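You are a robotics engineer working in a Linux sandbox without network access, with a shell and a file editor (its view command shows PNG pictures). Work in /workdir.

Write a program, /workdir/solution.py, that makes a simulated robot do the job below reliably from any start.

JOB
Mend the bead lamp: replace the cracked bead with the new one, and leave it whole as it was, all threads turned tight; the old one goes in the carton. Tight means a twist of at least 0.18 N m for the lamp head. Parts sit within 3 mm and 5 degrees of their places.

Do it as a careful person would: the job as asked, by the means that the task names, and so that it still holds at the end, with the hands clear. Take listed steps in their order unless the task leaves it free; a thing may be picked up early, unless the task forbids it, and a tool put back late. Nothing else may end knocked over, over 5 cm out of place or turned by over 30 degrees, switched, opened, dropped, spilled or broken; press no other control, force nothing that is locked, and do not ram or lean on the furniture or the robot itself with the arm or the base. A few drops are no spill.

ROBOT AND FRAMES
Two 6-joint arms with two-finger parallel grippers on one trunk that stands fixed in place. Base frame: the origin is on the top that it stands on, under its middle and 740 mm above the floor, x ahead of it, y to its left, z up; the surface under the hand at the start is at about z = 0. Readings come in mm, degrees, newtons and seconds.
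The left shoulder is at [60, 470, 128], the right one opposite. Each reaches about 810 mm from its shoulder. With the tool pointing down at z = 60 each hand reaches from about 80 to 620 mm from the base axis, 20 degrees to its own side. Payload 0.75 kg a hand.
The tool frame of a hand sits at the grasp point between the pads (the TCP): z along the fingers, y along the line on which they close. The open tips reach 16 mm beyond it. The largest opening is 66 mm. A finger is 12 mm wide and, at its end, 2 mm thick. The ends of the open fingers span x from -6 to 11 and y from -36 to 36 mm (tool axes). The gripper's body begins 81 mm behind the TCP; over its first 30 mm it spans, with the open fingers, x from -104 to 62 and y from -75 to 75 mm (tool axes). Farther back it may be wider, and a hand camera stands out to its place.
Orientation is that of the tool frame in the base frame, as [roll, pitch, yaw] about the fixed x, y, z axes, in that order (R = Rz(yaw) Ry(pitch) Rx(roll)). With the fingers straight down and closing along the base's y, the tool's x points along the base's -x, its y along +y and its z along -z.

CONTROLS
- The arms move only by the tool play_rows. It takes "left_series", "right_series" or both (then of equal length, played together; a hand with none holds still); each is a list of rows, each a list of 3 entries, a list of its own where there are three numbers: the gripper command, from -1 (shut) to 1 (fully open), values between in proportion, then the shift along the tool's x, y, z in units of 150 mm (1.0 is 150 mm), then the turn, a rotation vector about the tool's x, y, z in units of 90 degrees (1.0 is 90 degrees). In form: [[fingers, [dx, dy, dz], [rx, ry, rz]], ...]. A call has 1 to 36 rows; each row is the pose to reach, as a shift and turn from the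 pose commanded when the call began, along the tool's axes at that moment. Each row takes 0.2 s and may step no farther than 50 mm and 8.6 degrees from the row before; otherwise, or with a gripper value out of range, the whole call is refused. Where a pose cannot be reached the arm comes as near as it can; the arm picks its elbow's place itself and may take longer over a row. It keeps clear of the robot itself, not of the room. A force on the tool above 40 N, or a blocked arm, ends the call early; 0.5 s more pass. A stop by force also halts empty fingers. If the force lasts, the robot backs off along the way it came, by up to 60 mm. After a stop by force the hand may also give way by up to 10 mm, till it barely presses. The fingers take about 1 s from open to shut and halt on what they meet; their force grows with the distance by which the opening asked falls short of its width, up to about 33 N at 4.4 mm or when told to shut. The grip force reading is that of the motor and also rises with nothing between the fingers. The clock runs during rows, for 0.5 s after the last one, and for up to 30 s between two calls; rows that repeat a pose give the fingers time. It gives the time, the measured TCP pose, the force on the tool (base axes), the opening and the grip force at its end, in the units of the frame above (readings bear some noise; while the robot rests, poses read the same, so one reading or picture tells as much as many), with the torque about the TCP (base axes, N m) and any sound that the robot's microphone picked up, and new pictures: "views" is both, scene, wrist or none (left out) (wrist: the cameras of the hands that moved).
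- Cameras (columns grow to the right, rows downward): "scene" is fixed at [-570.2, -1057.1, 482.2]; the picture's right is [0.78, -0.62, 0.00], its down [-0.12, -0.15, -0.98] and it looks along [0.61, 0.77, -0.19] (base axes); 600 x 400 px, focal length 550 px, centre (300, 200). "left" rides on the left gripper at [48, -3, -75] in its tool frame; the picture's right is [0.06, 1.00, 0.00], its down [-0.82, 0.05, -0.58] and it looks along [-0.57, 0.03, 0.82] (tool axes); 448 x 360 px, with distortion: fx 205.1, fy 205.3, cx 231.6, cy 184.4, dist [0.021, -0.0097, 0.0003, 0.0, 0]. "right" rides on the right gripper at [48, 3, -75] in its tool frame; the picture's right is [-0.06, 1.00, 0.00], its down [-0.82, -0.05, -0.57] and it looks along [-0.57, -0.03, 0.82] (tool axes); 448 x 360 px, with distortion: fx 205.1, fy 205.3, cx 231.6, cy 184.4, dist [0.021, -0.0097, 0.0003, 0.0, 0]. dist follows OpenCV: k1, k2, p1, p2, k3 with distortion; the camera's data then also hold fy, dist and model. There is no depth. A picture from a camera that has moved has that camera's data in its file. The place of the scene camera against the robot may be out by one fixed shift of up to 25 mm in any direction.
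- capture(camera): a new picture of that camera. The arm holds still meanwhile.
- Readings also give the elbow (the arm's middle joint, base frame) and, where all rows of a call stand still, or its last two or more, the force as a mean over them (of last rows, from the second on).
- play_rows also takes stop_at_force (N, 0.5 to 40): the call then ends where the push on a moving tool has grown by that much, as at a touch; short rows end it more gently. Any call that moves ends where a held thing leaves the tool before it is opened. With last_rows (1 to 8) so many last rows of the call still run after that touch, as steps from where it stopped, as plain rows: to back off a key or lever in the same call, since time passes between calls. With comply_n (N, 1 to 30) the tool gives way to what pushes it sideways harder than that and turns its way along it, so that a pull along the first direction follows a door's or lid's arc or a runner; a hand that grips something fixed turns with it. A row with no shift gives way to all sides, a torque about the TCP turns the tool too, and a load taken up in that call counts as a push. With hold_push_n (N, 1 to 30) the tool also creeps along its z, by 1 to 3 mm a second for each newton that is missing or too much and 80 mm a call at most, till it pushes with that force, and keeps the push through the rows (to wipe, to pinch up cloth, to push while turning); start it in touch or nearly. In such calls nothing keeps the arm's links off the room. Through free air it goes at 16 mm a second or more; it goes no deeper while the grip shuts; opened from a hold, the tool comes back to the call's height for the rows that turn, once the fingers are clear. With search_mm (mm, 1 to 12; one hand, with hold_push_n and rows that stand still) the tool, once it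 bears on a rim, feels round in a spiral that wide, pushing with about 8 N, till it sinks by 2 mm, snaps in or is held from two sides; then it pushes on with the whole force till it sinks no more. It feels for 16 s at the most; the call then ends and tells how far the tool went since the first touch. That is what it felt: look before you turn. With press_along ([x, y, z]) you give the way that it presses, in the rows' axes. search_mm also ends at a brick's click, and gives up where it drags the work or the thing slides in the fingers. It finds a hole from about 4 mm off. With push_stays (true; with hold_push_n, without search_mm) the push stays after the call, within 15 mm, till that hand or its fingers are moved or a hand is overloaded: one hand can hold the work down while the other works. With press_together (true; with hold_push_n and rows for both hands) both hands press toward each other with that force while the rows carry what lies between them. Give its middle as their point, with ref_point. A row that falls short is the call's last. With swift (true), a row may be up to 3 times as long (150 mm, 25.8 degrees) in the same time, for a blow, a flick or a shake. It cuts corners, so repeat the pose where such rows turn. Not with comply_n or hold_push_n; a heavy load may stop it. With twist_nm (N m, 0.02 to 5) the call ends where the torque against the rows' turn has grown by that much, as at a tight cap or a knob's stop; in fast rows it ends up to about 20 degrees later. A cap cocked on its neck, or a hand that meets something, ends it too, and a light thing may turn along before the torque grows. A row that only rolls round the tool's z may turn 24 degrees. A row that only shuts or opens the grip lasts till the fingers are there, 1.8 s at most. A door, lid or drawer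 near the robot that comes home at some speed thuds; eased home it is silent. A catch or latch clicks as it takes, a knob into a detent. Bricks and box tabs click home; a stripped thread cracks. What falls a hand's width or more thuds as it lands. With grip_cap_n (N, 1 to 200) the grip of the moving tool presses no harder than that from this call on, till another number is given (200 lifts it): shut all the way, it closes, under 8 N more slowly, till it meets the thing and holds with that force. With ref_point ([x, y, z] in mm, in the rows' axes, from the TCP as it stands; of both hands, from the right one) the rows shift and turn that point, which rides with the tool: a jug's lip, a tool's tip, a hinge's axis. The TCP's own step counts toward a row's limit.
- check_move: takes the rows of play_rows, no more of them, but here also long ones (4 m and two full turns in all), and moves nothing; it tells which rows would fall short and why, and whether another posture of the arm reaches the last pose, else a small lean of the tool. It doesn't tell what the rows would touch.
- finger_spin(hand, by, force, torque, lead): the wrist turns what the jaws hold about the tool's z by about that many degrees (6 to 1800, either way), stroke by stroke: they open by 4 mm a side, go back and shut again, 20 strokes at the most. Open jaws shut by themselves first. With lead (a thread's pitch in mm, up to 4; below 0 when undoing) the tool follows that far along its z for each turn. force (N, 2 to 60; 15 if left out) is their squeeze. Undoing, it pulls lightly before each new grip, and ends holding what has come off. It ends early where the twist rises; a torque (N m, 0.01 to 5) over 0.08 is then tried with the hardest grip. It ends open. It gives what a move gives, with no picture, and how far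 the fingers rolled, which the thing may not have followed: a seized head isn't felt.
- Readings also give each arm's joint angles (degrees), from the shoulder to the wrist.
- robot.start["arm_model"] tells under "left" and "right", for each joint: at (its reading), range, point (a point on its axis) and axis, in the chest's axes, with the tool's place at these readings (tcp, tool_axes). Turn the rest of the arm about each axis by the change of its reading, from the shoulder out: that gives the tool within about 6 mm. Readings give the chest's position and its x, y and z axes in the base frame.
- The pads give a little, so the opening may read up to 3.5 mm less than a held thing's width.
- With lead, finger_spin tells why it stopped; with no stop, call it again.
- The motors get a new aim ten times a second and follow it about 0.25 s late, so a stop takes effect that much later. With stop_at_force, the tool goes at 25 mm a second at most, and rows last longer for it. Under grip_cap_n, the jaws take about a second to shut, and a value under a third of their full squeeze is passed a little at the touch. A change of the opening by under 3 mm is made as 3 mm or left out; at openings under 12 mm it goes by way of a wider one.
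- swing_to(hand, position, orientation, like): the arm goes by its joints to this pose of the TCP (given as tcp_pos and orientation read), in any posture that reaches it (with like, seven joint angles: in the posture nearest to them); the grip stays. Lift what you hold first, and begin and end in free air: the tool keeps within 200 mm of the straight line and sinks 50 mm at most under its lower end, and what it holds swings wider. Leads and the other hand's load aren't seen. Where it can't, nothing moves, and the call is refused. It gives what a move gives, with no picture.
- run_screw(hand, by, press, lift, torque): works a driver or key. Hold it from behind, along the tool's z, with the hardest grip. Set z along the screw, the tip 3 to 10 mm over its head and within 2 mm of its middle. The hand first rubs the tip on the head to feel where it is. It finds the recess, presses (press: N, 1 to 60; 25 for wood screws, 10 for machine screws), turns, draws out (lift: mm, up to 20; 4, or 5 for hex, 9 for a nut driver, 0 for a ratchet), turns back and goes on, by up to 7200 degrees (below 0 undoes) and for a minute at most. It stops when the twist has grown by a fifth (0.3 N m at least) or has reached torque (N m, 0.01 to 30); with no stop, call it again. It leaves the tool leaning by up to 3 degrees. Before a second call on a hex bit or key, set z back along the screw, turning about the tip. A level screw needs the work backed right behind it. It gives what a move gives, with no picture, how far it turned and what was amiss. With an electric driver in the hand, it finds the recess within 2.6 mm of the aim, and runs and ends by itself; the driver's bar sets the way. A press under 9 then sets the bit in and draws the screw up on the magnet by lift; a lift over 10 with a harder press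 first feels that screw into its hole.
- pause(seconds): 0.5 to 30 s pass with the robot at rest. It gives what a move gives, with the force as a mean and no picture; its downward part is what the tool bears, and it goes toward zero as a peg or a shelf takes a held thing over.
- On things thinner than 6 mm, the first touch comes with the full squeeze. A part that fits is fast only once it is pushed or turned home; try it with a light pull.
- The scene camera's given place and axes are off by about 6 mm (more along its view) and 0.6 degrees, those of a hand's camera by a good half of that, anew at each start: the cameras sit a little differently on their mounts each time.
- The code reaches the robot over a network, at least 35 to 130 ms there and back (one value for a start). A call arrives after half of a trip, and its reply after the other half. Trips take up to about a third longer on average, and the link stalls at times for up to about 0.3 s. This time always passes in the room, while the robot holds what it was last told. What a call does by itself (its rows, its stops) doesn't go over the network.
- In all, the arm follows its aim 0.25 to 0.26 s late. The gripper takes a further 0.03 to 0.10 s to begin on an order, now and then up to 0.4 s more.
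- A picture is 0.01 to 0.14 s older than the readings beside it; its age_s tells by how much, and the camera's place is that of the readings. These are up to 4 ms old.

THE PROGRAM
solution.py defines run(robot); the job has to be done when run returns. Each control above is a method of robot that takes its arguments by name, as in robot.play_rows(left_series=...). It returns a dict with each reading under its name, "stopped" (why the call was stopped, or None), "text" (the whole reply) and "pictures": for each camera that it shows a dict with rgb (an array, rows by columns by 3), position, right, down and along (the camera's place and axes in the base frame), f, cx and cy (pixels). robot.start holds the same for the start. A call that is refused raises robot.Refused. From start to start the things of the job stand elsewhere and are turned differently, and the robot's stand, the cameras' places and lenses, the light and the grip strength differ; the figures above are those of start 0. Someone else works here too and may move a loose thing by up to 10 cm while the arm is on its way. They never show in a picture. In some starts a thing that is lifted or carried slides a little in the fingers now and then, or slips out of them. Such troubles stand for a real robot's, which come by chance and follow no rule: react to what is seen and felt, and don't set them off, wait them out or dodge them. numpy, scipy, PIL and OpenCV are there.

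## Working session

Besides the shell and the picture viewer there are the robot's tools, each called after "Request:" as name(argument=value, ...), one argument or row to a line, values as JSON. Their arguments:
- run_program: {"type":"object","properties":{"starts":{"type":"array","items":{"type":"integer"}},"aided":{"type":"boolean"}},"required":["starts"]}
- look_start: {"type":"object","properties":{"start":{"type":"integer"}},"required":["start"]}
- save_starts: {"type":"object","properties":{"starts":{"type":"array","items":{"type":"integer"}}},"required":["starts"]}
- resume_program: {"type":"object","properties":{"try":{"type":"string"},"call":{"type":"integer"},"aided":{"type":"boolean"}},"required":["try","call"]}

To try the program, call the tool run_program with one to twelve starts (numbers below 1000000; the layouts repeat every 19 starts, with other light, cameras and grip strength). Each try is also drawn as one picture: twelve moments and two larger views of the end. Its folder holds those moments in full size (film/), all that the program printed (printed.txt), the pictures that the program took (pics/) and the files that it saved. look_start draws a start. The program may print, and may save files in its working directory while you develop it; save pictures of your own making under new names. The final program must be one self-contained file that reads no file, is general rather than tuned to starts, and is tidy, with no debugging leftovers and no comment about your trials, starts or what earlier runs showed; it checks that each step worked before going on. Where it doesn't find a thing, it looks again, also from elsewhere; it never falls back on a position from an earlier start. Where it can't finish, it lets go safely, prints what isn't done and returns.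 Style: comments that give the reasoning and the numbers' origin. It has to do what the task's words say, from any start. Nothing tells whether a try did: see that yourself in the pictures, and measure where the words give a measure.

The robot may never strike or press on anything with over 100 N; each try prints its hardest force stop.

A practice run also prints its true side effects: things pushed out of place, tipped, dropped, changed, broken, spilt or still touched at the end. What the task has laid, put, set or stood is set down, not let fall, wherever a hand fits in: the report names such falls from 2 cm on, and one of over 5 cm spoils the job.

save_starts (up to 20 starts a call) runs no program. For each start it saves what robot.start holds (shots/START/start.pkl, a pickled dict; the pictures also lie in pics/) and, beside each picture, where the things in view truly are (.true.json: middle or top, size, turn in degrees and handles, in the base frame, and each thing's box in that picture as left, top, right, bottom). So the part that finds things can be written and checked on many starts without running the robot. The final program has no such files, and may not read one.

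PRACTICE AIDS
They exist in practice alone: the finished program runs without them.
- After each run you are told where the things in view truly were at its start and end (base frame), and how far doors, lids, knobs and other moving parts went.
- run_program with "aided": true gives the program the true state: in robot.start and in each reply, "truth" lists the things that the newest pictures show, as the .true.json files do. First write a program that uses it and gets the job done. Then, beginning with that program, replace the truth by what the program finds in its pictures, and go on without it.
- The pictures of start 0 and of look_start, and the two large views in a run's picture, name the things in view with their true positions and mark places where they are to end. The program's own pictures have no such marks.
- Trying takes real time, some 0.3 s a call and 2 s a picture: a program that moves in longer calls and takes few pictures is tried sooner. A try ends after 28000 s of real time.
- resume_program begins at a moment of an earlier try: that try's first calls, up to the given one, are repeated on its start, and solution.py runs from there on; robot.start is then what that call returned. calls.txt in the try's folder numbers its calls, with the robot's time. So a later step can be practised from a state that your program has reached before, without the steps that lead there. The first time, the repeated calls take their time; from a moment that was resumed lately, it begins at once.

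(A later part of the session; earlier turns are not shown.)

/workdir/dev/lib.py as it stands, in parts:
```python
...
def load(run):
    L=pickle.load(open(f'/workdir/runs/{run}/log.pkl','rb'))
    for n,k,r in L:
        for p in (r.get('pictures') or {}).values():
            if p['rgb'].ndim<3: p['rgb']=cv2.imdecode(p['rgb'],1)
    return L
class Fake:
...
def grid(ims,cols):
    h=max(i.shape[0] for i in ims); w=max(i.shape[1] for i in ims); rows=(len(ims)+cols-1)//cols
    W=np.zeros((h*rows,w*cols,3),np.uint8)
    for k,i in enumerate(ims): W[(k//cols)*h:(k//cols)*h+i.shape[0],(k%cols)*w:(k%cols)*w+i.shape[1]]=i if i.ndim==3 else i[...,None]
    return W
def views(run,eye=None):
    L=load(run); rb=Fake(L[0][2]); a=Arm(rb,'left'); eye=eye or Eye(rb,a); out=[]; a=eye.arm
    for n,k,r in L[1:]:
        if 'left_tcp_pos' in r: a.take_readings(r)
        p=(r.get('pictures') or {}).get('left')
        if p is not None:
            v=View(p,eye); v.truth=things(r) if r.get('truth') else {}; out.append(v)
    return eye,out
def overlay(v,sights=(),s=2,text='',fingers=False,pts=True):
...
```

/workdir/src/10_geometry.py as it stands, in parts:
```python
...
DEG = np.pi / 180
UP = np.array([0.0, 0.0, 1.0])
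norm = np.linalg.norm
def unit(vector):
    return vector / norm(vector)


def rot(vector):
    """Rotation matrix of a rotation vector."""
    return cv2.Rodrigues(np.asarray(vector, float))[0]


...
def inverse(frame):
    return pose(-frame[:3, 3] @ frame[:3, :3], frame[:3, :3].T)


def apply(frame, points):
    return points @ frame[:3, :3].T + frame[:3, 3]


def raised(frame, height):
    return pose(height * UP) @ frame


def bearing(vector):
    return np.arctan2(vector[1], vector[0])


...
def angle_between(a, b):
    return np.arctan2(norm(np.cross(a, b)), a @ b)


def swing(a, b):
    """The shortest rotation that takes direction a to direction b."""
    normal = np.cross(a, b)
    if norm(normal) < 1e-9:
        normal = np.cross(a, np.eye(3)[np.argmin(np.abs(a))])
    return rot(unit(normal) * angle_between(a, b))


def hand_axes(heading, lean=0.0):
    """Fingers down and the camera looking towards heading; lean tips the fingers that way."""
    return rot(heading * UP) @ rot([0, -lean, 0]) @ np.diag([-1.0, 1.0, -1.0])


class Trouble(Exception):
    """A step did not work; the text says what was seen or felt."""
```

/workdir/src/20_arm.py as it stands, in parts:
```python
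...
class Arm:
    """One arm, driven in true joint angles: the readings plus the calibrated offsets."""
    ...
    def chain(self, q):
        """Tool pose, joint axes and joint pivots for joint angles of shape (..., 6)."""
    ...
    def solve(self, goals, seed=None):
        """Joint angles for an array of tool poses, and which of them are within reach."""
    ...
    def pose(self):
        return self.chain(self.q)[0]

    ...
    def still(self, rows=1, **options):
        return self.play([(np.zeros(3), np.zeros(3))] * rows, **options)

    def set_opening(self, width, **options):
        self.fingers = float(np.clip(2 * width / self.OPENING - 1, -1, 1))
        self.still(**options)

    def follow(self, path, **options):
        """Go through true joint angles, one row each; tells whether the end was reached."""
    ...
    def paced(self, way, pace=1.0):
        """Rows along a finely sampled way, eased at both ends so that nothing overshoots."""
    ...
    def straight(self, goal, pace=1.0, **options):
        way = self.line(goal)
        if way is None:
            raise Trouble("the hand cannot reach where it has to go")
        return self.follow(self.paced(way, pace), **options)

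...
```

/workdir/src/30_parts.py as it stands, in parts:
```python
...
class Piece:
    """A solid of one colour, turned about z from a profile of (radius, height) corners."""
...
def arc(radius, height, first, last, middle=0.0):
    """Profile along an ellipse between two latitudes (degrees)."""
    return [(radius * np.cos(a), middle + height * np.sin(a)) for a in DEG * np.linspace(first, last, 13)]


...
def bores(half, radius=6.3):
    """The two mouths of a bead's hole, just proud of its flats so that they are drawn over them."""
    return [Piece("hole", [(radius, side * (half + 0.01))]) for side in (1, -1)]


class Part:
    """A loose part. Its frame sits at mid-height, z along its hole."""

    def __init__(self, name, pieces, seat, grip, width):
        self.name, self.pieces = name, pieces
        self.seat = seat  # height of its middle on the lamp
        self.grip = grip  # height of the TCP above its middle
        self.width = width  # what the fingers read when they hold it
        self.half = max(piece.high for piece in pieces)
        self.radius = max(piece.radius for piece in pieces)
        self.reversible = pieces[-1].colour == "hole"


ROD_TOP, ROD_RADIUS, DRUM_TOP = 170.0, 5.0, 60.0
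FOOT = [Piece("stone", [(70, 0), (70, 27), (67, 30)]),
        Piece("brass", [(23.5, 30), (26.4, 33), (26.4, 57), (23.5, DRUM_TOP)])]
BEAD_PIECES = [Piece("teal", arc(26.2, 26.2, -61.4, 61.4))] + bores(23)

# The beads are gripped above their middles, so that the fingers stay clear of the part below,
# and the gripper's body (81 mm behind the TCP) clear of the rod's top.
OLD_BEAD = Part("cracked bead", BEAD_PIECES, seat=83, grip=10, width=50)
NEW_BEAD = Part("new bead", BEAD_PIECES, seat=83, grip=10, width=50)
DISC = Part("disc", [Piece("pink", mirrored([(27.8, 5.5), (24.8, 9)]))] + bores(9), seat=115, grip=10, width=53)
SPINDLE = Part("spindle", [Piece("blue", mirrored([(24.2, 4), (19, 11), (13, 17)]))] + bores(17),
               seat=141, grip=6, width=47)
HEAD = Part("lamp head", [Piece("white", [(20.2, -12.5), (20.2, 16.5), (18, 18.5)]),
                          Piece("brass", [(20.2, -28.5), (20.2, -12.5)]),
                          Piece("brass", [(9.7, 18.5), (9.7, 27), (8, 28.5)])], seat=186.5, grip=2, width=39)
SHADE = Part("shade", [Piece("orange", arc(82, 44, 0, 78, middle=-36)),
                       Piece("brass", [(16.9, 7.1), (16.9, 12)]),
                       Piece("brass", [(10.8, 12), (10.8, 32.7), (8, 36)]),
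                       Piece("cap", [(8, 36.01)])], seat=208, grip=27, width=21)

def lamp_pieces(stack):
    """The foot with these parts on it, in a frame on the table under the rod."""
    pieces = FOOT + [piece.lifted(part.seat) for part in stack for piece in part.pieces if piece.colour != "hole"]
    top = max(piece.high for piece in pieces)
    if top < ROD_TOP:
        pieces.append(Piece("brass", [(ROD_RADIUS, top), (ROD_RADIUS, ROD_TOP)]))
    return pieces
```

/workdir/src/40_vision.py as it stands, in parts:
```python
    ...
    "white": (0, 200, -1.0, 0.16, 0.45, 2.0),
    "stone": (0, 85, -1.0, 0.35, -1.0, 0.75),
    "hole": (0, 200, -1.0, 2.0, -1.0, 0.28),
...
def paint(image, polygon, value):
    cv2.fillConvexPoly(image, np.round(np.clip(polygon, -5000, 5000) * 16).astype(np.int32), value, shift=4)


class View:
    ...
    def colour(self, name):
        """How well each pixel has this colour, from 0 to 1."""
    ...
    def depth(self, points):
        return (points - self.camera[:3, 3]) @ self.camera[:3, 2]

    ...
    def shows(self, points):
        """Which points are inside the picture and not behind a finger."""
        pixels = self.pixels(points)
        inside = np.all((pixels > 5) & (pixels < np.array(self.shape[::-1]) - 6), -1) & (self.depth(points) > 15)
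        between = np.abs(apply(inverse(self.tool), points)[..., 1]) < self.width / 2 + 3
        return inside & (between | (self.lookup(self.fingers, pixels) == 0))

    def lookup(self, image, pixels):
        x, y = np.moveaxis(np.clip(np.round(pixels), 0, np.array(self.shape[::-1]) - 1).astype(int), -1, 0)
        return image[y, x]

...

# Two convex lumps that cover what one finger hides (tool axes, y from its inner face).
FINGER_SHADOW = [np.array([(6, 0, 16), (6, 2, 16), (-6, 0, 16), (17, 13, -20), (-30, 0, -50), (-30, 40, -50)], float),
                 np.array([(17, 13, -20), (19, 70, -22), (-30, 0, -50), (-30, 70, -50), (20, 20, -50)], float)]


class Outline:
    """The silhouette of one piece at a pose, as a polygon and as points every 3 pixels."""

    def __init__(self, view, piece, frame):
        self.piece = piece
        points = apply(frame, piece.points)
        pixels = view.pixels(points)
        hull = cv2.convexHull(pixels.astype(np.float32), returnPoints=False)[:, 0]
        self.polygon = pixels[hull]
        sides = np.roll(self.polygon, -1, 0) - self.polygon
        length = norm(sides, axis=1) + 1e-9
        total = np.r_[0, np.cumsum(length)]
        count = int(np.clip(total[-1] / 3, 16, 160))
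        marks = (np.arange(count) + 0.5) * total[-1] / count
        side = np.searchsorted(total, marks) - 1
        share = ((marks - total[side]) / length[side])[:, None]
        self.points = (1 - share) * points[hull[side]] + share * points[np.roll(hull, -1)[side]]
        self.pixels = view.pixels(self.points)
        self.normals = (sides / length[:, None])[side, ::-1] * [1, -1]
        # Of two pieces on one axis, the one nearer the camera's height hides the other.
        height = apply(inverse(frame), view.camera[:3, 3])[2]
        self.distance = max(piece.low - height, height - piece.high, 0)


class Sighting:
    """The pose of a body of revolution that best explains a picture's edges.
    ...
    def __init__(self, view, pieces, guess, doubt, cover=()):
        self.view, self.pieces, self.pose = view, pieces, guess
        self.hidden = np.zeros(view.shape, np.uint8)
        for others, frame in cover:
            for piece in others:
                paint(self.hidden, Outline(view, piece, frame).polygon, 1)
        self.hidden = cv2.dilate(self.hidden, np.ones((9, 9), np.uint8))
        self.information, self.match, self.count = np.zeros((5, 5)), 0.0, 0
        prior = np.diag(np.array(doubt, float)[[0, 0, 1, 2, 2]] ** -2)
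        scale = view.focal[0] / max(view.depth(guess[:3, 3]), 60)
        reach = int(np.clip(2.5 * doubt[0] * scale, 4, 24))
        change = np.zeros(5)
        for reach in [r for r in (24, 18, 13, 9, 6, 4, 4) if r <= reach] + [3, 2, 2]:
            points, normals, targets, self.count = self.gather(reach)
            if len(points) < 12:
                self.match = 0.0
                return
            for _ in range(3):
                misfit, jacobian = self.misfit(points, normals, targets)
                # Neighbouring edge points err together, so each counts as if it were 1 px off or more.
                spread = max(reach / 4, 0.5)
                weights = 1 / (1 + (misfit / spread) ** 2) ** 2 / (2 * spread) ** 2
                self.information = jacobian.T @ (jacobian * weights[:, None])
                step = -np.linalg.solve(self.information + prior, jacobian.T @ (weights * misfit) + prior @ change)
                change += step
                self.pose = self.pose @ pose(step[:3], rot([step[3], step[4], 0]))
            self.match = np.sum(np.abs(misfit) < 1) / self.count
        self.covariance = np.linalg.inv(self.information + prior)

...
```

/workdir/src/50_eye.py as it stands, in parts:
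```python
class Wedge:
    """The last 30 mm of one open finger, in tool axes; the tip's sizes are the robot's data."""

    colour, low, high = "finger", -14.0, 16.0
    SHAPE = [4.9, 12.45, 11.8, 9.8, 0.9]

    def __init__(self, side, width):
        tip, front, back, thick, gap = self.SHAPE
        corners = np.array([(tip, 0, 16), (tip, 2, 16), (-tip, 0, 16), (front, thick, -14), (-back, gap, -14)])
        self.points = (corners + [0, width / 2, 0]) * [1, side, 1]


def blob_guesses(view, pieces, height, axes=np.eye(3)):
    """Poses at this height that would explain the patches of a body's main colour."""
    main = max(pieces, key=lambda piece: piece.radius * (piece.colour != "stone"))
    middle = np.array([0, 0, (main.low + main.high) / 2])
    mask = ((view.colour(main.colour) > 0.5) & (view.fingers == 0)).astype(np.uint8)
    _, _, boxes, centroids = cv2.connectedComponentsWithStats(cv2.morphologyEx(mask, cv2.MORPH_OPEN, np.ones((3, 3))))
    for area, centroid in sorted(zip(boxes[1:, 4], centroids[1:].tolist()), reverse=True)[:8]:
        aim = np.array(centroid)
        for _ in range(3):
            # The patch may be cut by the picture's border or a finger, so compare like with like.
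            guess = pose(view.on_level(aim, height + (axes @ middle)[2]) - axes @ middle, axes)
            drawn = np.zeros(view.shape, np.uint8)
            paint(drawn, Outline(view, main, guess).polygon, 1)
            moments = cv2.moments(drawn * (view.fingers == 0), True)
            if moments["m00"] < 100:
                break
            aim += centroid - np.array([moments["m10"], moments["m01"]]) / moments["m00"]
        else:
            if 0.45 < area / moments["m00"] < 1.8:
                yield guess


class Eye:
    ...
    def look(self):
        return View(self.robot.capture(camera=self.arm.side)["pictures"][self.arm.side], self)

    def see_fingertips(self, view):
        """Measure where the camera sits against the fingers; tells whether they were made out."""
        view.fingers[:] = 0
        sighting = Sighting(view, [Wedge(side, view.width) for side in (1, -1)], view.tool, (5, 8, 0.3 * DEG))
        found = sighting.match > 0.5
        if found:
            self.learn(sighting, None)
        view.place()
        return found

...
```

```bash
cd /workdir && python3 - <<'E'
exec(open('/workdir/dev/lib.py').read())
import json
L=load('005_start0')
prev=None
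for i,(n,k,r) in enumerate(L):
    if 'left_tcp_pos' in r and i>len(L)-22:
        o={a:b for a,b in k.items() if 'series' not in a}
        s=k.get('left_series')
        print(i,n,o,(len(s),np.array(s[-1][1])*150,np.array(s[-1][2])*90) if s else '','t',r['clock'],r['left_tcp_pos'],r['left_wrist_force'],r['left_wrist_torque'][2],r['left_width'],(r['stopped'] or '')[:40])
for s in range(19):
    f=glob.glob(f'shots/{s}/**/*scene*.true.json',recursive=True)[0]; T=json.load(open(f)); T=T['things'] if isinstance(T,dict) else T; T={t['name']:t for t in T}
    g=lambda n:(T[n].get('centre') or T[n].get('top'))[:2]+[T[n].get('turn',T[n].get('yaw'))] if n in T else None
    print(s,g('lamp foot'),g('bead'),g('carton'),g('leaflet'))
print(T['leaflet'])
E
grep -n "hold_push" -r runs/00[3-6]*/calls.txt | cut -c1-260 | head; cat dev/e5.py
```

```text
13 finger_spin: {'hand': 'left', 'by': -300, 'force': 33, 'lead': -1.5}  t 171.1 [184.1, 175.3, 192.9] [-0.5, -1.6, 1.0] 0.03 58.9 
14 finger_spin: {'hand': 'left', 'by': -300, 'force': 33, 'lead': -1.5}  t 204.3 [184.9, 175.6, 196.5] [0.5, -1.0, 0.6] 0.05 59.8 
15 finger_spin: {'hand': 'left', 'by': -300, 'force': 33, 'lead': -1.5}  t 238.7 [185.0, 174.3, 199.0] [0.1, -0.9, 1.7] 0.02 59.8 
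16 finger_spin: {'hand': 'left', 'by': -300, 'force': 33, 'lead': -1.5}  t 263.8 [184.6, 175.9, 198.6] [-0.6, -0.1, -1.0] 0.01 59.8 
17 finger_spin: {'hand': 'left', 'by': -300, 'force': 33, 'lead': -1.5}  t 297.4 [184.0, 175.4, 202.9] [0.4, -0.5, 2.0] 0.03 58.8 
20 play_rows: {'stop_at_force': 12} (3, array([ -0.57,   1.31, -24.96]), array([0., 0., 0.])) t 299.2 [183.8, 175.8, 224.9] [-1.0, 1.6, -4.1] 0.0 38.9 
22 play_rows: {} (2, array([ -0.44,   1.53, -24.95]), array([0., 0., 0.])) t 300.2 [183.9, 176.1, 249.7] [-0.4, 2.2, -3.3] 0.02 38.9 
23 play_rows: {} (10, array([  0.59,  -1.62, -10.82]), array([ 1.91, -1.21, 49.32])) t 302.8 [183.4, 172.3, 256.4] [-0.1, -0.5, -2.3] 0.04 38.9 
24 play_rows: {} (11, array([-0.97,  1.7 , -3.93]), array([  0.43,  -0.63, -59.8 ])) t 305.6 [184.3, 171.6, 259.1] [-0.5, -0.3, -4.2] -0.02 38.9 
25 play_rows: {} (12, array([-3.97,  2.29, -1.13]), array([  0.17,  -0.11, -60.97])) t 308.5 [188.5, 173.2, 260.9] [0.0, 0.3, -3.0] -0.04 38.9 
26 play_rows: {} (8, array([-2.44,  0.87,  0.57]), array([ -0.11,  -0.14, -39.69])) t 310.7 [190.6, 175.0, 262.1] [2.2, -3.7, -0.1] 0.01 38.9 
27 play_rows: {} (15, array([2.6 , 4.41, 1.56]), array([-0.4 , -0.09, 80.12])) t 314.2 [186.2, 173.9, 262.4] [0.9, -3.3, 0.3] 0.01 38.9 
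28 play_rows: {} (15, array([3.56, 1.17, 1.91]), array([-0.29,  0.11, 80.53])) t 317.8 [182.7, 173.8, 261.2] [1.5, -2.8, 0.6] 0.01 38.9 
29 play_rows: {} (12, array([3.36, 1.82, 0.86]), array([ 0.04, -0.06, 60.12])) t 320.7 [182.2, 175.8, 257.9] [0.8, -5.6, 0.9] 0.0 38.9 
30 play_rows: {} (11, array([ 5.02,  1.39, -2.34]), array([-0.28,  0.03, 59.71])) t 323.5 [185.5, 178.9, 259.3] [1.3, -4.1, -0.6] 0.01 38.9 
31 play_rows: {} (8, array([ 2.93,  0.68, -1.04]), array([-0.07,  0.12, 39.94])) t 325.7 [188.0, 180.1, 261.1] [-0.4, -0.9, -1.8] -0.02 38.9 
32 play_rows: {} (15, array([-1.71,  4.1 ,  0.55]), array([  0.17,  -0.05, -79.96])) t 329.2 [185.3, 179.2, 262.3] [0.0, 0.2, -1.5] 0.02 38.9 
33 play_rows: {} (15, array([-5.21,  2.61,  1.76]), array([  0.24,   0.13, -80.18])) t 332.8 [181.6, 176.3, 264.3] [1.2, 1.3, -1.3] -0.01 38.9 
0 [182.0, 175.0, -80.0] [217.0, 417.0, 26.0] None [472.0, 408.0, -80.0]
1 [96.0, 235.0, -116.0] [290.0, 482.0, -128.0] None [495.0, 423.0, -81.0]
2 [185.0, 27.0, -88.0] [277.0, 238.0, -126.0] [191.0, -163.0, -60.0] [405.0, 306.0, -92.0]
3 [214.0, 212.0, -68.0] [241.0, 455.0, 43.0] None [467.0, 445.0, -83.0]
4 [104.0, 234.0, -72.0] [221.0, 455.0, 72.0] None [506.0, 405.0, -79.0]
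5 [135.0, 229.0, -52.0] [287.0, 478.0, 58.0] None [483.0, 431.0, -91.0]
6 [218.0, 124.0, -9.0] [222.0, 487.0, -148.0] None [467.0, 344.0, -100.0]
7 [122.0, 198.0, -76.0] [231.0, 453.0, -48.0] None [463.0, 436.0, -82.0]
8 [163.0, 69.0, -109.0] [246.0, 508.0, -150.0] None [421.0, 351.0, -91.0]
9 [202.0, 253.0, -28.0] [220.0, 417.0, 104.0] None [477.0, 419.0, -85.0]
10 [111.0, 202.0, -156.0] [300.0, 407.0, 69.0] None [470.0, 349.0, -97.0]
11 [199.0, 174.0, -69.0] [223.0, 447.0, -140.0] None [499.0, 405.0, -89.0]
12 [179.0, 181.0, -103.0] [302.0, 445.0, -92.0] None [494.0, 429.0, -81.0]
13 [192.0, 175.0, -122.0] [200.0, 457.0, -51.0] None [499.0, 422.0, -84.0]
14 [195.0, 249.0, -48.0] [270.0, 463.0, -94.0] None [508.0, 421.0, -82.0]
15 [232.0, 147.0, -103.0] [254.0, 477.0, -177.0] None [474.0, 419.0, -90.0]
16 [174.0, 169.0, -134.0] [218.0, 354.0, -12.0] None [462.0, 353.0, -101.0]
17 [124.0, 165.0, -34.0] [226.0, 504.0, -113.0] None [507.0, 414.0, -81.0]
18 [97.0, 192.0, -32.0] [235.0, 373.0, -159.0] None [442.0, 383.0, -85.0]
{'name': 'leaflet', 'centre': [442.0, 383.0, 133.0], 'size': [420.0, 193.0, 265.0], 'yaw': -85.0, 'tilt': 0, 'foot_top_z': [0.0, 265.0], 'box': [222, 98, 365, 248]}
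def run(robot):
    b=Bot(robot); b.grip['left']=-1
    try:
        b.call('pause',seconds=0.5)
        L=np.array([181,176.]); S=np.array([60,470.])
        head=np.degrees(np.arctan2(*(L-S)[::-1])); u=(L-S)/np.linalg.norm(L-S)
        b.pic('left')
        tgoto(b,[*(L+u*35),250],down(head)); b.pic('left')
        tgoto(b,[*L,230],down(head+160))
        r=tgoto(b,[*L,216],down(head+160),it=2); show(r,'lamp head')
        r=b.call('play_rows',left_series=[[-1,[0,0,0],[0,0,0]]]*3,hold_push_n=5); brief(r); show(r,'lamp head','lamp foot')
        r=b.call('play_rows',left_series=[[-1,[0,0,0],[0,0,0]]]*10,hold_push_n=5); brief(r); show(r,'lamp head','lamp foot')
        b.pic('right')
        for k in range(5):
            r=roll(b,320,step=12 if k<2 else 9,dz=1.3,twist_nm=0.12); brief(r); show(r,'lamp head','lamp foot')
            if r['stopped']: break
            grip(b,'left',0.9,1); roll(b,-320); r=grip(b,'left',-1,1); show(r,'lamp head','lamp foot')
        for k in range(12):
            r=roll(b,2); brief(r); show(r,'lamp head','lamp foot')
            if abs(r['left_wrist_torque'][2])>0.6: break
        grip(b,'left',1,1); r=b.call('pause',seconds=1); brief(r); show(r,'lamp head','lamp foot')
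    finally: save()
```

```bash
cd /workdir && python3 - <<'E'
exec(open('/workdir/dev/lib.py').read())
L=load('006_start0')
for i,(n,k,r) in enumerate(L):
    if 'left_tcp_pos' in r and 5<i<24:
        o={a:b for a,b in k.items() if 'series' not in a}
        s=k.get('left_series')
        print(i,o,(len(s),np.array(s[-1][1])*150,np.array(s[-1][2])*90) if s else '','t',r['clock'],r['left_tcp_pos'],r['left_wrist_force'],r['left_wrist_torque'][2],r['left_width'],(r['stopped'] or '')[:40])
        if 'hold_push_n' in o: print(r['text'][:300])
E
ls runs/006_start0; tail -5 runs/006_start0/printed.txt | cut -c1-300
```

```text
6 {} (2, array([-6.44,  3.24,  7.62]), array([ 0.27,  0.99, -0.05])) t 342.2 [185.3, 177.1, 217.0] [1.3, -4.0, 0.6] -0.03 38.9 
7 {} (2, array([0.63, 0.57, 0.57]), array([-0.03,  0.29, -0.03])) t 343.2 [185.0, 176.6, 215.8] [2.7, -4.8, -0.1] 0.03 38.9 
8 {'hold_push_n': 5} (3, array([0, 0, 0]), array([0, 0, 0])) t 344.3 [184.6, 176.7, 210.5] [1.2, -4.0, -0.1] -0.03 38.9 
clock: 344.3
left_tcp_pos: [184.6, 176.7, 210.5]
left_orientation: [-178.3, 0.5, -86.0]
left_wrist_force: [1.2, -4.0, -0.1]
left_mean force: [1.74, -4.01, 0.66]
left_wrist_torque: [0.12, 0.02, -0.03]
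left_width: 38.9
left_grasp_force: 32.7
left_joint angles: [68.0, -7.6, 0.0, 102.0, -1.7, 85.5, 162.
9 {'hold_push_n': 5} (10, array([0, 0, 0]), array([0, 0, 0])) t 346.9 [184.4, 176.4, 202.9] [2.1, -5.2, 3.4] 0.02 38.9 
clock: 346.9
left_tcp_pos: [184.4, 176.4, 202.9]
left_orientation: [-178.3, -0.4, -86.0]
left_wrist_force: [2.1, -5.2, 3.4]
left_mean force: [2.08, -4.36, 3.56]
left_wrist_torque: [0.14, 0.41, 0.02]
left_width: 38.9
left_grasp_force: 32.1
left_joint angles: [67.9, -8.0, 0.0, 103.9, -1.5, 83.2, 162.1
11 {'twist_nm': 0.12} (27, array([0. , 0. , 1.3]), array([  0.,   0., 320.])) t 352.9 [184.7, 177.3, 201.4] [1.9, -2.2, -3.6] 0.01 38.9 
12 {} (1, array([0, 0, 0]), array([0, 0, 0])) t 354.0 [184.7, 177.4, 201.3] [0.7, -2.5, 1.5] 0.0 62.8 
13 {} (14, array([0., 0., 0.]), array([   0.,    0., -320.])) t 357.4 [184.2, 177.1, 201.1] [-0.3, -0.4, -0.3] -0.03 62.8 
14 {} (1, array([0, 0, 0]), array([0, 0, 0])) t 359.0 [184.7, 177.3, 201.1] [2.8, -3.4, 2.6] 0.03 38.9 
15 {'twist_nm': 0.12} (27, array([0. , 0. , 1.3]), array([  0.,   0., 320.])) t 365.8 [184.7, 177.4, 199.9] [3.6, -2.2, 0.2] 0.02 38.9 
16 {} (1, array([0, 0, 0]), array([0, 0, 0])) t 367.1 [184.7, 177.5, 199.8] [1.3, -2.0, 1.8] 0.04 62.8 
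17 {} (14, array([0., 0., 0.]), array([   0.,    0., -320.])) t 370.5 [184.2, 178.1, 199.9] [-0.2, 0.5, -1.6] -0.01 62.8 
18 {} (1, array([0, 0, 0]), array([0, 0, 0])) t 371.6 [184.6, 178.3, 200.0] [1.5, -1.1, -0.1] 0.0 38.9 
19 {'twist_nm': 0.12} (36, array([0. , 0. , 1.3]), array([  0.,   0., 320.])) t 379.4 [184.4, 178.9, 199.0] [1.0, 1.6, -0.4] 0.09 38.9 
20 {} (1, array([0, 0, 0]), array([0, 0, 0])) t 380.5 [184.5, 178.9, 199.1] [-0.2, 0.9, -0.5] 0.01 62.8 
21 {} (14, array([0., 0., 0.]), array([   0.,    0., -320.])) t 384.0 [184.5, 178.5, 199.1] [0.4, 0.4, -1.0] 0.01 62.8 
22 {} (1, array([0, 0, 0]), array([0, 0, 0])) t 385.6 [184.8, 178.6, 199.2] [1.4, -0.9, 0.2] -0.03 38.9 
23 {'twist_nm': 0.12} (36, array([0. , 0. , 1.3]), array([  0.,   0., 320.])) t 390.1 [184.7, 178.6, 198.7] [-1.5, -0.5, 1.2] -0.09 38.9 stopped in row 15 (left hand): the torqu
calls.txt
film
film.png
log.pkl
pics
printed.txt
solution.py
   T lamp foot ([182.0, 178.0, 85.0], 'yaw', -78.0, 'tilt', 0)
   R 400.4 [185.0, 178.6, 198.5] [178.7, 1.4, 126.9] F [0.4, -1.1, 0.5] M [0.1, 0.03, 0.02] w 65.8 g 0.0 None []
   R 402.0 [184.9, 178.6, 198.5] [178.7, 1.4, 126.9] F [-0.3, -0.7, 0.0] M [0.09, 0.01, 0.02] w 65.8 g 0.1 None []
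   T lamp head ([182.0, 178.0, 186.0], 'yaw', -122.0, 'tilt', 0)
   T lamp foot ([182.0, 178.0, 85.0], 'yaw', -78.0, 'tilt', 0)
```

```bash
cd /workdir && ls runs/003_start0/pics | head -40; python3 - <<'E'
exec(open('/workdir/dev/lib.py').read())
rb=Fake(load('008_start0')[0][2]); eye,V=views('003_start0',Eye(rb,Arm(rb,'left')))
print([ (i,v.width) for i,v in enumerate(V)])
eye4,V4=views('004_start0',Eye(rb,Arm(rb,'left')))
ims=[overlay(v,[],1,str(i)) for i,v in enumerate(V) if v.width<30][:4]
eye,V=views('008_start2'); ims+=[overlay(V[i],[],1,str(i)) for i in (1,2,-2,-1)]
cv2.imwrite('viz/m.png',grid(ims,4))
E
```

```text
000_left.json
000_left.png
000_right.json
000_right.png
000_scene.json
000_scene.png
009_left.json
009_left.png
010_right.json
010_right.png
012_left.json
012_left.png
017_right.json
017_right.png
019_right.json
019_right.png
020_left.json
020_left.png
030_left.json
030_left.png
034_left.json
034_left.png
038_left.json
038_left.png
042_left.json
042_left.png
043_right.json
043_right.png
[(0, 66.0), (1, 20.8), (2, 20.8), (3, 20.2), (4, 66.0), (5, 66.0), (6, 66.0)]
```

View /workdir/viz/m.png

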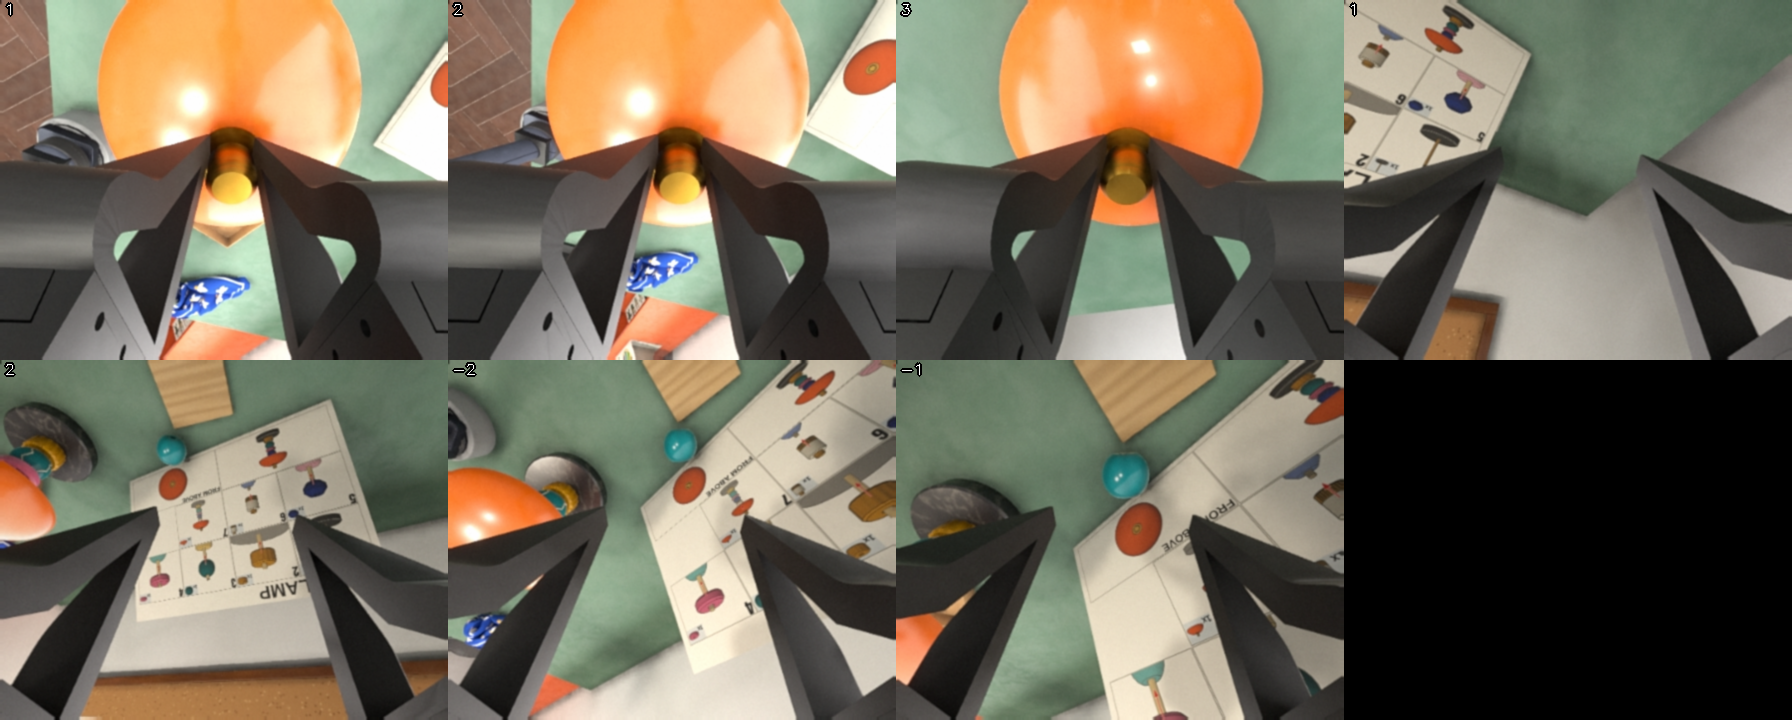

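```bash
cd /workdir && python3 - <<'E'
s=open('src/30_parts.py').read()
a=s.index('class Part:'); b=s.index('ROD_TOP,')
s=s[:a]+'''class Part:
    """A loose part. Its frame sits at mid-height, z along its hole."""

    def __init__(self, name, pieces, half, seat, grip, width):
        self.name, self.pieces = name, pieces
        self.half = half  # half its height
        self.seat = seat  # height of its middle on the lamp
        self.grip = grip  # height of the TCP above its middle
        self.width = width  # what the fingers read when they hold it
        self.body = [piece for piece in pieces if piece.colour != "hole"]
        self.reversible = len(self.body) < len(pieces)
        self.radius = max(piece.radius for piece in pieces)
        self.points = np.vstack([piece.points[::3] for piece in self.body])
        self.points[:, 2] = np.clip(self.points[:, 2], -half, half)

    def resting_height(self, rotation):
        """Height of its middle over what it rests on, when it is turned so."""
        return -np.min(self.points @ rotation[2, :3])


'''+s[b:]
s=s.replace('BEAD_PIECES, seat=83, grip=10, width=50','BEAD_PIECES, half=23, seat=83, grip=9, width=51')
s=s.replace('+ bores(9), seat=115, grip=10, width=53)','+ bores(9),\n            half=9, seat=115, grip=11, width=53)')
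s=s.replace('               seat=141,','               half=17, seat=141,')
s=s.replace('(8, 28.5)])], seat=186.5','(8, 28.5)])],\n            half=28.5, seat=186.5')
a=s.index('SHADE = '); b=s.index('def lamp_pieces')
s=s[:a]+'''SHADE = Part("shade", [Piece("orange", arc(83, 46.3, 0, 78, middle=-37.1)),
                       Piece("brass", [(17, 6.8), (17, 11.7)]),
                       Piece("brass", [(10.8, 11.7), (10.8, 32.2), (8, 35.3)]),
                       Piece("cap", [(8, 35.31)])],
             half=36, seat=208, grip=27, width=21)


'''+s[b:]
s=s.replace('for piece in part.pieces if piece.colour != "hole"]\n    top','for piece in part.body]\n    top')
s=s.replace('[(70, 0), (70, 27), (67, 30)]','[(69.8, 0), (69.8, 27), (67, 30)]').replace('(26.4, 33), (26.4, 57)','(26.7, 33), (26.7, 57)')
open('src/30_parts.py','w').write(s)

s=open('src/40_vision.py').read()
a=s.index('# Two convex lumps'); b=s.index('class Outline')
s=s[:a]+'''# Two convex lumps that cover what one finger hides (tool axes, y from its inner face).
FINGER_SHADOW = [np.array([(7.3, 0, 16.5), (7.3, 2, 16.5), (-2.5, 0, 16.5), (17, 12, -20), (-18, 0, -52), (-18, 40, -52)]),
                 np.array([(17, 12, -20), (20, 70, -22), (-18, 0, -58), (-18, 70, -58), (20, 20, -58)], float)]


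'''+s[b:]
s=s.replace('''        self.hidden = np.zeros(view.shape, np.uint8)
        for others, frame in cover:
            for piece in others:
                paint(self.hidden, Outline(view, piece, frame).polygon, 1)
        self.hidden = cv2.dilate(self.hidden, np.ones((9, 9), np.uint8))
''','''        self.hidden = view.silhouette(cover)
''')
s=s.replace('''    def lookup(self''','''    def silhouette(self, things):
        """Mask of what these (pieces, pose) hide, with a rim of 4 pixels."""
        mask = np.zeros(self.shape, np.uint8)
        for pieces, frame in things:
            for piece in pieces:
                if self.depth(frame[:3, 3]) > 20:
                    paint(mask, Outline(self, piece, frame).polygon, 1)
        return cv2.dilate(mask, np.ones((9, 9), np.uint8))

    def lookup(self''')
s=s.replace('''    "stone":''','''    "paper": (40, 45, -1.0, 0.30, 0.35, 2.0),
    "stone":''')
open('src/40_vision.py','w').write(s)

s=open('src/50_eye.py').read()
a=s.index('    colour, low, high'); b=s.index('def blob_guesses')
s=s[:a]+'''    colour, low, high = "finger", -13.5, 16.5
    CORNERS = np.array([(7.3, 0, high), (7.3, 2, high), (-2.5, 0, high), (14.8, 9.8, low), (-9.4, 0.9, low)])

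    def __init__(self, side, width):
        self.points = (self.CORNERS + [0, width / 2, 0]) * [1, side, 1]


'''+s[b:]
s=s.replace('''"""The last 30 mm of one open finger, in tool axes; the tip's sizes are the robot's data."""''','''"""The last 30 mm of one open finger as the hand camera sees it, in tool axes."""''')
s=s.replace("found = sighting.match > 0.5","found = sighting.match > 0.53  # a third of the outline is the wedge's cut, which shows no edge")
open('src/50_eye.py','w').write(s)
E
cat > src/60_scene.py <<'E'


# ---------------------------------------------------------------------------
# What stands where on the table
# ---------------------------------------------------------------------------

class Scene:
    """The things on the table: where they are, what room is left, what the hand must avoid."""

    CELL = 4.0  # of the maps drawn from above
    CARTON, CARTON_RIM, CARTON_FLOOR = 65.0, 28.0, 4.0  # half its side, and two heights
    LEAFLET, LEAFLET_TOP, LEAFLET_LEAN = 210.0, 265.0, 27 * DEG  # half its width; it leans back

    def __init__(self, arm):
        self.base = arm.shoulder * [1, 1, 0]
        self.cells = np.stack(np.meshgrid(np.arange(-200, 800, self.CELL), np.arange(-500, 1200, self.CELL), [0.0],
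                                          indexing="ij"), -1)[:, :, 0]
        self.bare = np.zeros(self.cells.shape[:2], np.uint8)  # where the table itself has been seen
        self.lamp = self.carton = self.leaflet = None  # poses on the table
        self.stack = [OLD_BEAD, DISC, SPINDLE, HEAD, SHADE]  # on the lamp, from the bottom up
        self.loose = {}  # part: its pose

    def seat(self, part):
        return raised(self.lamp, part.seat)

    def things(self):
        lamp = [] if self.lamp is None else [(lamp_pieces(self.stack), self.lamp)]
        return lamp + [(part.body, frame) for part, frame in self.loose.items()]

    def evidence(self, views, colour, height, cover=()):
        """Maps from above at one height: this colour against the table's, and what was in sight."""
        total, count = np.zeros((2,) + self.bare.shape, np.float32)
        for view in views:
            points = self.cells + height * UP
            pixels = view.pixels(points)
            seen = view.shows(points) & (view.lookup(view.silhouette(self.things() + list(cover)), pixels) == 0)
            total += seen * view.lookup(view.colour(colour) - view.colour("table"), pixels)
            count += seen
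        return total / np.maximum(count, 1), np.minimum(count, 1)

    def note_bare_table(self, view):
        self.bare |= view.shows(self.cells) & (view.lookup(view.colour("table"), view.pixels(self.cells)) > 0.5)

    def match(self, evidence, seen, regions, turns):
        """Best pose of a template, how well the maps agree with it, and how much of it was seen.

        regions(x, y) gives the masks of where the colour should be and where the table should be.
        """
        steps = np.arange(-64, 65) * self.CELL
        offsets = np.stack(np.meshgrid(steps, steps, [0.0], indexing="ij"), -1)[:, :, 0]
        best = (-np.inf, None, None, None)
        for turn in turns:
            local = offsets @ rot(turn * UP)
            inside, around = regions(local[..., 0], local[..., 1])
            kernel = (inside / inside.sum() - around / around.sum()).astype(np.float32) / 2
            score = cv2.filter2D(evidence, -1, kernel, borderType=cv2.BORDER_CONSTANT)
            cell = np.unravel_index(score.argmax(), score.shape)
            if score[cell] > best[0]:
                best = (score[cell], cell, turn, kernel)
        score, cell, turn, kernel = best
        share = cv2.filter2D(seen, -1, np.abs(kernel), borderType=cv2.BORDER_CONSTANT)[cell]
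        return pose(self.cells[cell], rot(turn * UP)), score / max(share, 0.01), share

    def see_leaflet(self, views):
        """The leaflet's lower edge: paper behind it, table before it and beyond both ends."""
        def regions(x, y):
            paper = (x > 0) & (x < 24) & (np.abs(y) < self.LEAFLET)
            return paper, (x > -16) & (x < 24) & (np.abs(y) < self.LEAFLET + 40) & ~paper
        frame, agreement, share = self.match(*self.evidence(views, "paper", 0), regions, np.arange(-45, 46, 1.5) * DEG)
        if agreement > 0.5 and share > 0.6:
            self.leaflet = frame
        return self.leaflet is not None

    def see_carton(self, views, cover=()):
        """The carton: card just inside a 130 mm square and table round it. The board is 20 mm smaller."""
        def regions(x, y):
            size = np.maximum(np.abs(x), np.abs(y)) - self.CARTON
            return (size < -1) & (size > -9), (size > 8) & (size < 20)
        evidence, seen = self.evidence(views, "card", self.CARTON_RIM / 2, cover)
        if self.carton is not None:  # things are moved by 100 mm at most
            near = norm(self.cells - self.carton[:3, 3], axis=-1) < 260
            evidence, seen = evidence * near, seen * near
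        frame, agreement, share = self.match(evidence, seen, regions, np.arange(0, 90, 5) * DEG)
        found = agreement > 0.72 and share > (0.85 if self.carton is None else 0.55)
        if found:
            self.carton = frame
        return found

    def in_carton(self, point):
        return np.abs(apply(inverse(self.carton), point)[:2]).max() < self.CARTON - 15

    def distance(self, points, ignore=()):
        """How far points are from everything but the table (a lower bound, negative inside)."""
        height = points[..., 2]
        # The robot's own pole and the arm's foot, then the lamp and the loose parts, as posts.
        posts = [(np.zeros(3), 45, 60), (np.zeros(3), 22, 900), (self.base, 100, 22), (self.base, 60, 170)]
        if self.lamp is not None and "lamp" not in ignore:
            posts += [(self.lamp[:3, 3], max(piece.radius, 10), piece.high) for piece in lamp_pieces(self.stack)]
        for part, frame in self.loose.items():
            for piece in part.body * (part not in ignore):
                corners = apply(frame, piece.points)
                posts.append((frame[:3, 3], norm((corners - frame[:3, 3])[:, :2], axis=1).max(), corners[:, 2].max()))
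        gaps = [np.maximum(np.hypot(points[..., 0] - at[0], points[..., 1] - at[1]) - radius, height - top)
                for at, radius, top in posts]
        if self.carton is not None:
            size = np.abs(apply(inverse(self.carton), points)[..., :2]).max(-1)
            gaps.append(np.maximum(np.abs(size - self.CARTON + 1.5) - 1.5, height - self.CARTON_RIM))
        if self.leaflet is not None:
            behind, along, _ = np.moveaxis(apply(inverse(self.leaflet), points), -1, 0)
            face = height * np.sin(self.LEAFLET_LEAN) - behind * np.cos(self.LEAFLET_LEAN)
            gaps.append(np.max([face, np.abs(along) - self.LEAFLET, height - self.LEAFLET_TOP], axis=0))
        return np.min(gaps, axis=0)

    def free_spots(self, part, near):
        """Places on bare table with room for a part and the fingers round it, the nearest first."""
        bare = cv2.morphologyEx(self.bare, cv2.MORPH_CLOSE, np.ones((3, 3)))
        room = cv2.distanceTransform(bare, cv2.DIST_L2, 5)[::5, ::5] * self.CELL
        cells = self.cells[::5, ::5]
        reach = norm(cells - self.base, axis=-1)
        # Between these distances from the shoulder the hand can both stand upright and lean.
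        cells = cells[(room > part.radius + 35) & (reach > 170 + part.radius) & (reach < 430)]
        cells = cells[self.distance(cells) > part.radius + 65]
        return cells[np.argsort(norm(cells - near * [1, 1, 0], axis=1))]

    def rule_out(self, point, radius):
        self.bare[norm(self.cells - point * [1, 1, 0], axis=-1) < radius] = 0
E
cat > src/70_hand.py <<'E'


# ---------------------------------------------------------------------------
# Moving the hand among the things
# ---------------------------------------------------------------------------

class Dropped(Trouble):
    """What the hand held has left the fingers."""


def lattice(x, y, z):
    """Points over the faces of a box, 25 mm apart at most."""
    axes = [np.linspace(low, high, 2 + int((high - low) // 25)) for low, high in (x, y, z)]
    points = np.stack(np.meshgrid(*axes), -1).reshape(-1, 3)
    return points[np.any((points == points.min(0)) | (points == points.max(0)), axis=1)]


class Hand:
    """The left hand, what it holds, and its ways round the things in the scene."""

    PAD = 2.0  # the pads' middle lies this far along the tool's x
    # Body, camera, motor housing and wrist, in tool axes, from the robot's data.
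    BODY = np.vstack([lattice((-30, 30), (-75, 75), (-115, -81)), lattice((30, 62), (-22, 22), (-100, -68)),
                      lattice((-104, -30), (-38, 38), (-135, -88)), lattice((-40, 40), (-40, 40), (-230, -135))])

    def __init__(self, arm, eye, scene):
        self.arm, self.eye, self.scene = arm, eye, scene
        self.held = None
        self.hold = np.eye(4)  # pose of the held part in the tool's frame

    # ----- keeping clear -----

    def finger_points(self, width):
        """Corners of the tapering fingers, every 12 mm from their tips."""
        z = np.arange(16.5, -70, -12)
        broad, thick = np.interp(-z, [-16.5, 20, 55], [5, 15, 27]), np.interp(-z, [-16.5, 20, 55], [2, 12, 24])
        return np.vstack([np.c_[self.PAD + x * broad, side * (width / 2 + y * thick), z]
                          for x in (-1, 1) for y in (0, 1) for side in (-1, 1)])

    def clearance(self, q, ignore=(), table=0.0, load=True):
        """Least gap between the scene and the hand, its load and the forearm, for each posture.

        The gap to the table counts as if it were wider by `table`.
        """
        tools, _, pivots = self.arm.chain(q)
        points = [self.BODY, self.finger_points(self.arm.OPENING)]
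        if self.held and load:
            points.append(apply(self.hold, self.held.points[::5]))
        points = np.vstack(points) @ np.swapaxes(tools[:, :3, :3], 1, 2) + tools[:, None, :3, 3]
        forearm = pivots[:, 4, None] + np.linspace(0, 0.6, 5)[:, None] * (pivots[:, 2] - pivots[:, 4])[:, None]
        return np.min([self.scene.distance(points, ignore).min(1), points[..., 2].min(1) + table,
                       self.scene.distance(forearm, ignore).min(1) - 45], axis=0)

    def feasible(self, goals, margin, **options):
        """Which tool poses are within reach and this far clear, and how awkward each posture is."""
        q, usable = self.arm.solve(goals)
        if usable.any():
            usable[usable] = self.clearance(q[usable], **options) > margin
        # A turned forearm and a nearly straight wrist both make the hand less exact.
        awkward = np.abs(q[:, 3]) + 2 * np.maximum(0, 45 * DEG - q[:, 4]) + 0.1 * np.abs(q[:, 5])
        return usable, awkward

    def detour(self, frame, height, reach):
        """A tool pose lifted to at least this height and drawn in to at most this reach."""
        out = (frame[:3, 3] - self.scene.base) * [1, 1, 0]
        return pose(max(0, height - frame[2, 3]) * UP - max(0, norm(out) - reach) * unit(out)) @ frame

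    def route(self, goal):
        """The shortest of some joint-space ways to a tool pose that keeps clear; None if none does."""
        arm = self.arm
        end, reached = arm.solve([goal])
        if not reached[0]:
            return None
        ways = []
        for height in (0, 130, 200, 260, 300, 350):
            for reach in (1000, 230):
                # Up from the start, across (drawn in, if need be), and down to the goal.
                first, ok = arm.solve([self.detour(arm.pose, height, r) for r in (1000, reach)], arm.q)
                last, fine = arm.solve([self.detour(goal, height, r) for r in (reach, 1000)], end[0])
                corners = [arm.q, *first[ok], *last[fine], end[0]]
                legs = [np.linspace(a, b, 3 + int(np.abs(b - a).max() / (3 * DEG)))
                        for a, b in zip(corners, corners[1:]) if np.abs(b - a).max() > 0.2 * DEG]
                if not legs:
                    return []
                places = arm.chain(np.vstack(legs))[0][:, :3, 3]
                run = np.r_[0, np.cumsum(norm(np.diff(places, axis=0), axis=1))]
                ways.append((run[-1] + 40 * len(legs), legs, run))
        ends = np.minimum(self.clearance(np.array([arm.q, end[0]])), 8) - 3
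        for _, legs, run in sorted(ways, key=lambda way: way[0]):
            # 25 mm to spare on the way, tapering to what there is at its ends.
            needed = np.minimum(25, np.minimum(ends[0] + 0.25 * run, ends[1] + 0.25 * (run[-1] - run)))
            if np.all(self.clearance(np.vstack(legs)) > needed):
                return legs
        return None

    def travel(self, *goals):
        """Go to the first of these tool poses to which there is a clear way."""
        for goal in goals:
            legs = self.route(goal)
            if legs is not None:
                for leg in legs:
                    if not self.arm.follow(self.arm.paced(leg)):
                        self.check_hold()
                        raise Trouble("the arm was stopped on its way")
                self.check_hold()
                return goal
        raise Trouble("the hand has no clear way to where it has to go")

    def slide(self, goal, guard=None):
        """Straight to a tool pose, slowly and ready to stop if a guard force is given."""
        finished = self.arm.straight(goal, **({} if guard is None else {"stop_at_force": guard}))
        if not finished:
            self.arm.still(2)
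        self.check_hold()
        return finished

    def press(self, lowest, force=3.0, **options):
        """Creep down till something bears the hand, or it is below this height; tells which."""
        for _ in range(5):
            before = self.arm.pose
            self.arm.still(5, hold_push_n=force, press_along=(-before[2, :3]).tolist(), **options)
            self.check_hold()
            if self.arm.pose[2, 3] < lowest:
                return False
            if before[2, 3] - self.arm.pose[2, 3] < 0.7:
                break
        return True

    # ----- looking -----

    def vantages(self, point, distance, aims=None, rolls=(0, 30, -30, 60, -60, 90, -90), leans=(0, 15, -15, 30, 45)):
        """Tool poses from which a point shows at this distance, clear of the fingers and their load.

        An aim is the point's place in the picture, in focal lengths from its centre.
        """
        if aims is None:
            across = {None: 0.0, SHADE: 0.85}.get(self.held, 0.58)
            aims = [(across, -0.4), (-across, -0.4)] if across else [(0, -0.35)]
        outward = bearing(point - self.scene.base)
        goals, costs = [], []
        for aim in aims:
            seen = apply(self.eye.mount, distance * unit(np.r_[aim, 1]))
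            for roll in rolls:
                for lean in leans:
                    axes = hand_axes(outward + roll * DEG, lean * DEG)
                    goals.append(pose(point - axes @ seen, axes))
                    costs.append(abs(lean) * 2 * DEG + norm(goals[-1][:3, 3] - self.arm.pose[:3, 3]) / 1000)
        usable, awkward = self.feasible(goals, 25)
        return [goals[k] for k in np.argsort(awkward + costs) if usable[k]]

    def look_at(self, point, distance, **options):
        for factor in (1, 1.3, 1.7):
            goals = self.vantages(point, factor * distance, **options)
            if goals:
                self.travel(*goals[:4])
                return self.eye.look()
        raise Trouble("there is nowhere to look from")

    # ----- holding -----

    @property
    def load_pose(self):
        return self.arm.pose @ self.hold

    def cover(self, view):
        return [(self.held.body, view.tool @ self.hold)] if self.held else []

    def check_hold(self):
        if self.held and self.arm.width < self.held.width - 12:
            name, self.lost_at, self.held = self.held.name, self.load_pose, None
            raise Dropped("the %s slipped out of the fingers" % name)

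    def measure_hold(self, view=None, threaded=False):
        """See how the part sits in the fingers now; it may have slid."""
        view = view or self.eye.look()
        pieces = self.held.body if threaded else self.held.pieces
        best = Sighting(view, pieces, view.tool @ self.hold, (3, 3, 4 * DEG))
        for tilt in (0, 20, -20, 45, -45) if best.match < 0.8 else ():
            guess = view.tool @ pose(self.hold[:3, 3], rot([0, tilt * DEG, 0]) @ self.hold[:3, :3])
            best = max(best, Sighting(view, pieces, guess, (8, 8, 12 * DEG)), key=lambda sighting: sighting.match)
        if best.match < 0.45:
            self.arm.still(3)
            self.check_hold()
            raise Trouble("the %s cannot be made out in the fingers" % self.held.name)
        self.hold = inverse(view.tool) @ best.pose
        if self.held.reversible and self.hold[2, 2] > 0:
            self.hold = self.hold @ pose(rotation=rot([np.pi, 0, 0]))
        return view

    @property
    def hold_tilt(self):
        return angle_between(-self.hold[:3, 2], UP)

    def grip_pose(self, part, frame, axes):
        """The tool pose with these axes that has a part between the pads."""
        offset = np.array([self.PAD * (part is not HEAD), 0, part.grip])  # the head is turned about the tool's z
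        return pose(frame[:3, 3] - axes @ offset, axes)

    def carrying(self, position, axes=None):
        """The tool pose that puts the held part upright at a position, by the least turn from these axes."""
        axes = self.arm.pose[:3, :3] if axes is None else axes
        axes = swing(axes @ self.hold[:3, 2], UP) @ axes
        return pose(position - axes @ self.hold[:3, 3], axes)

    def shut_on(self, part, frame):
        """Close the fingers on a part at this pose; tells whether they have it."""
        self.arm.set_opening(0)
        self.arm.still(2)
        if abs(self.arm.width - part.width) > 8:
            self.let_go()
            return False
        self.held, self.hold = part, inverse(self.arm.pose) @ frame
        return True

    def let_go(self):
        self.held = None
        self.arm.set_opening(self.arm.OPENING)
E
```

```text
(no output)
```

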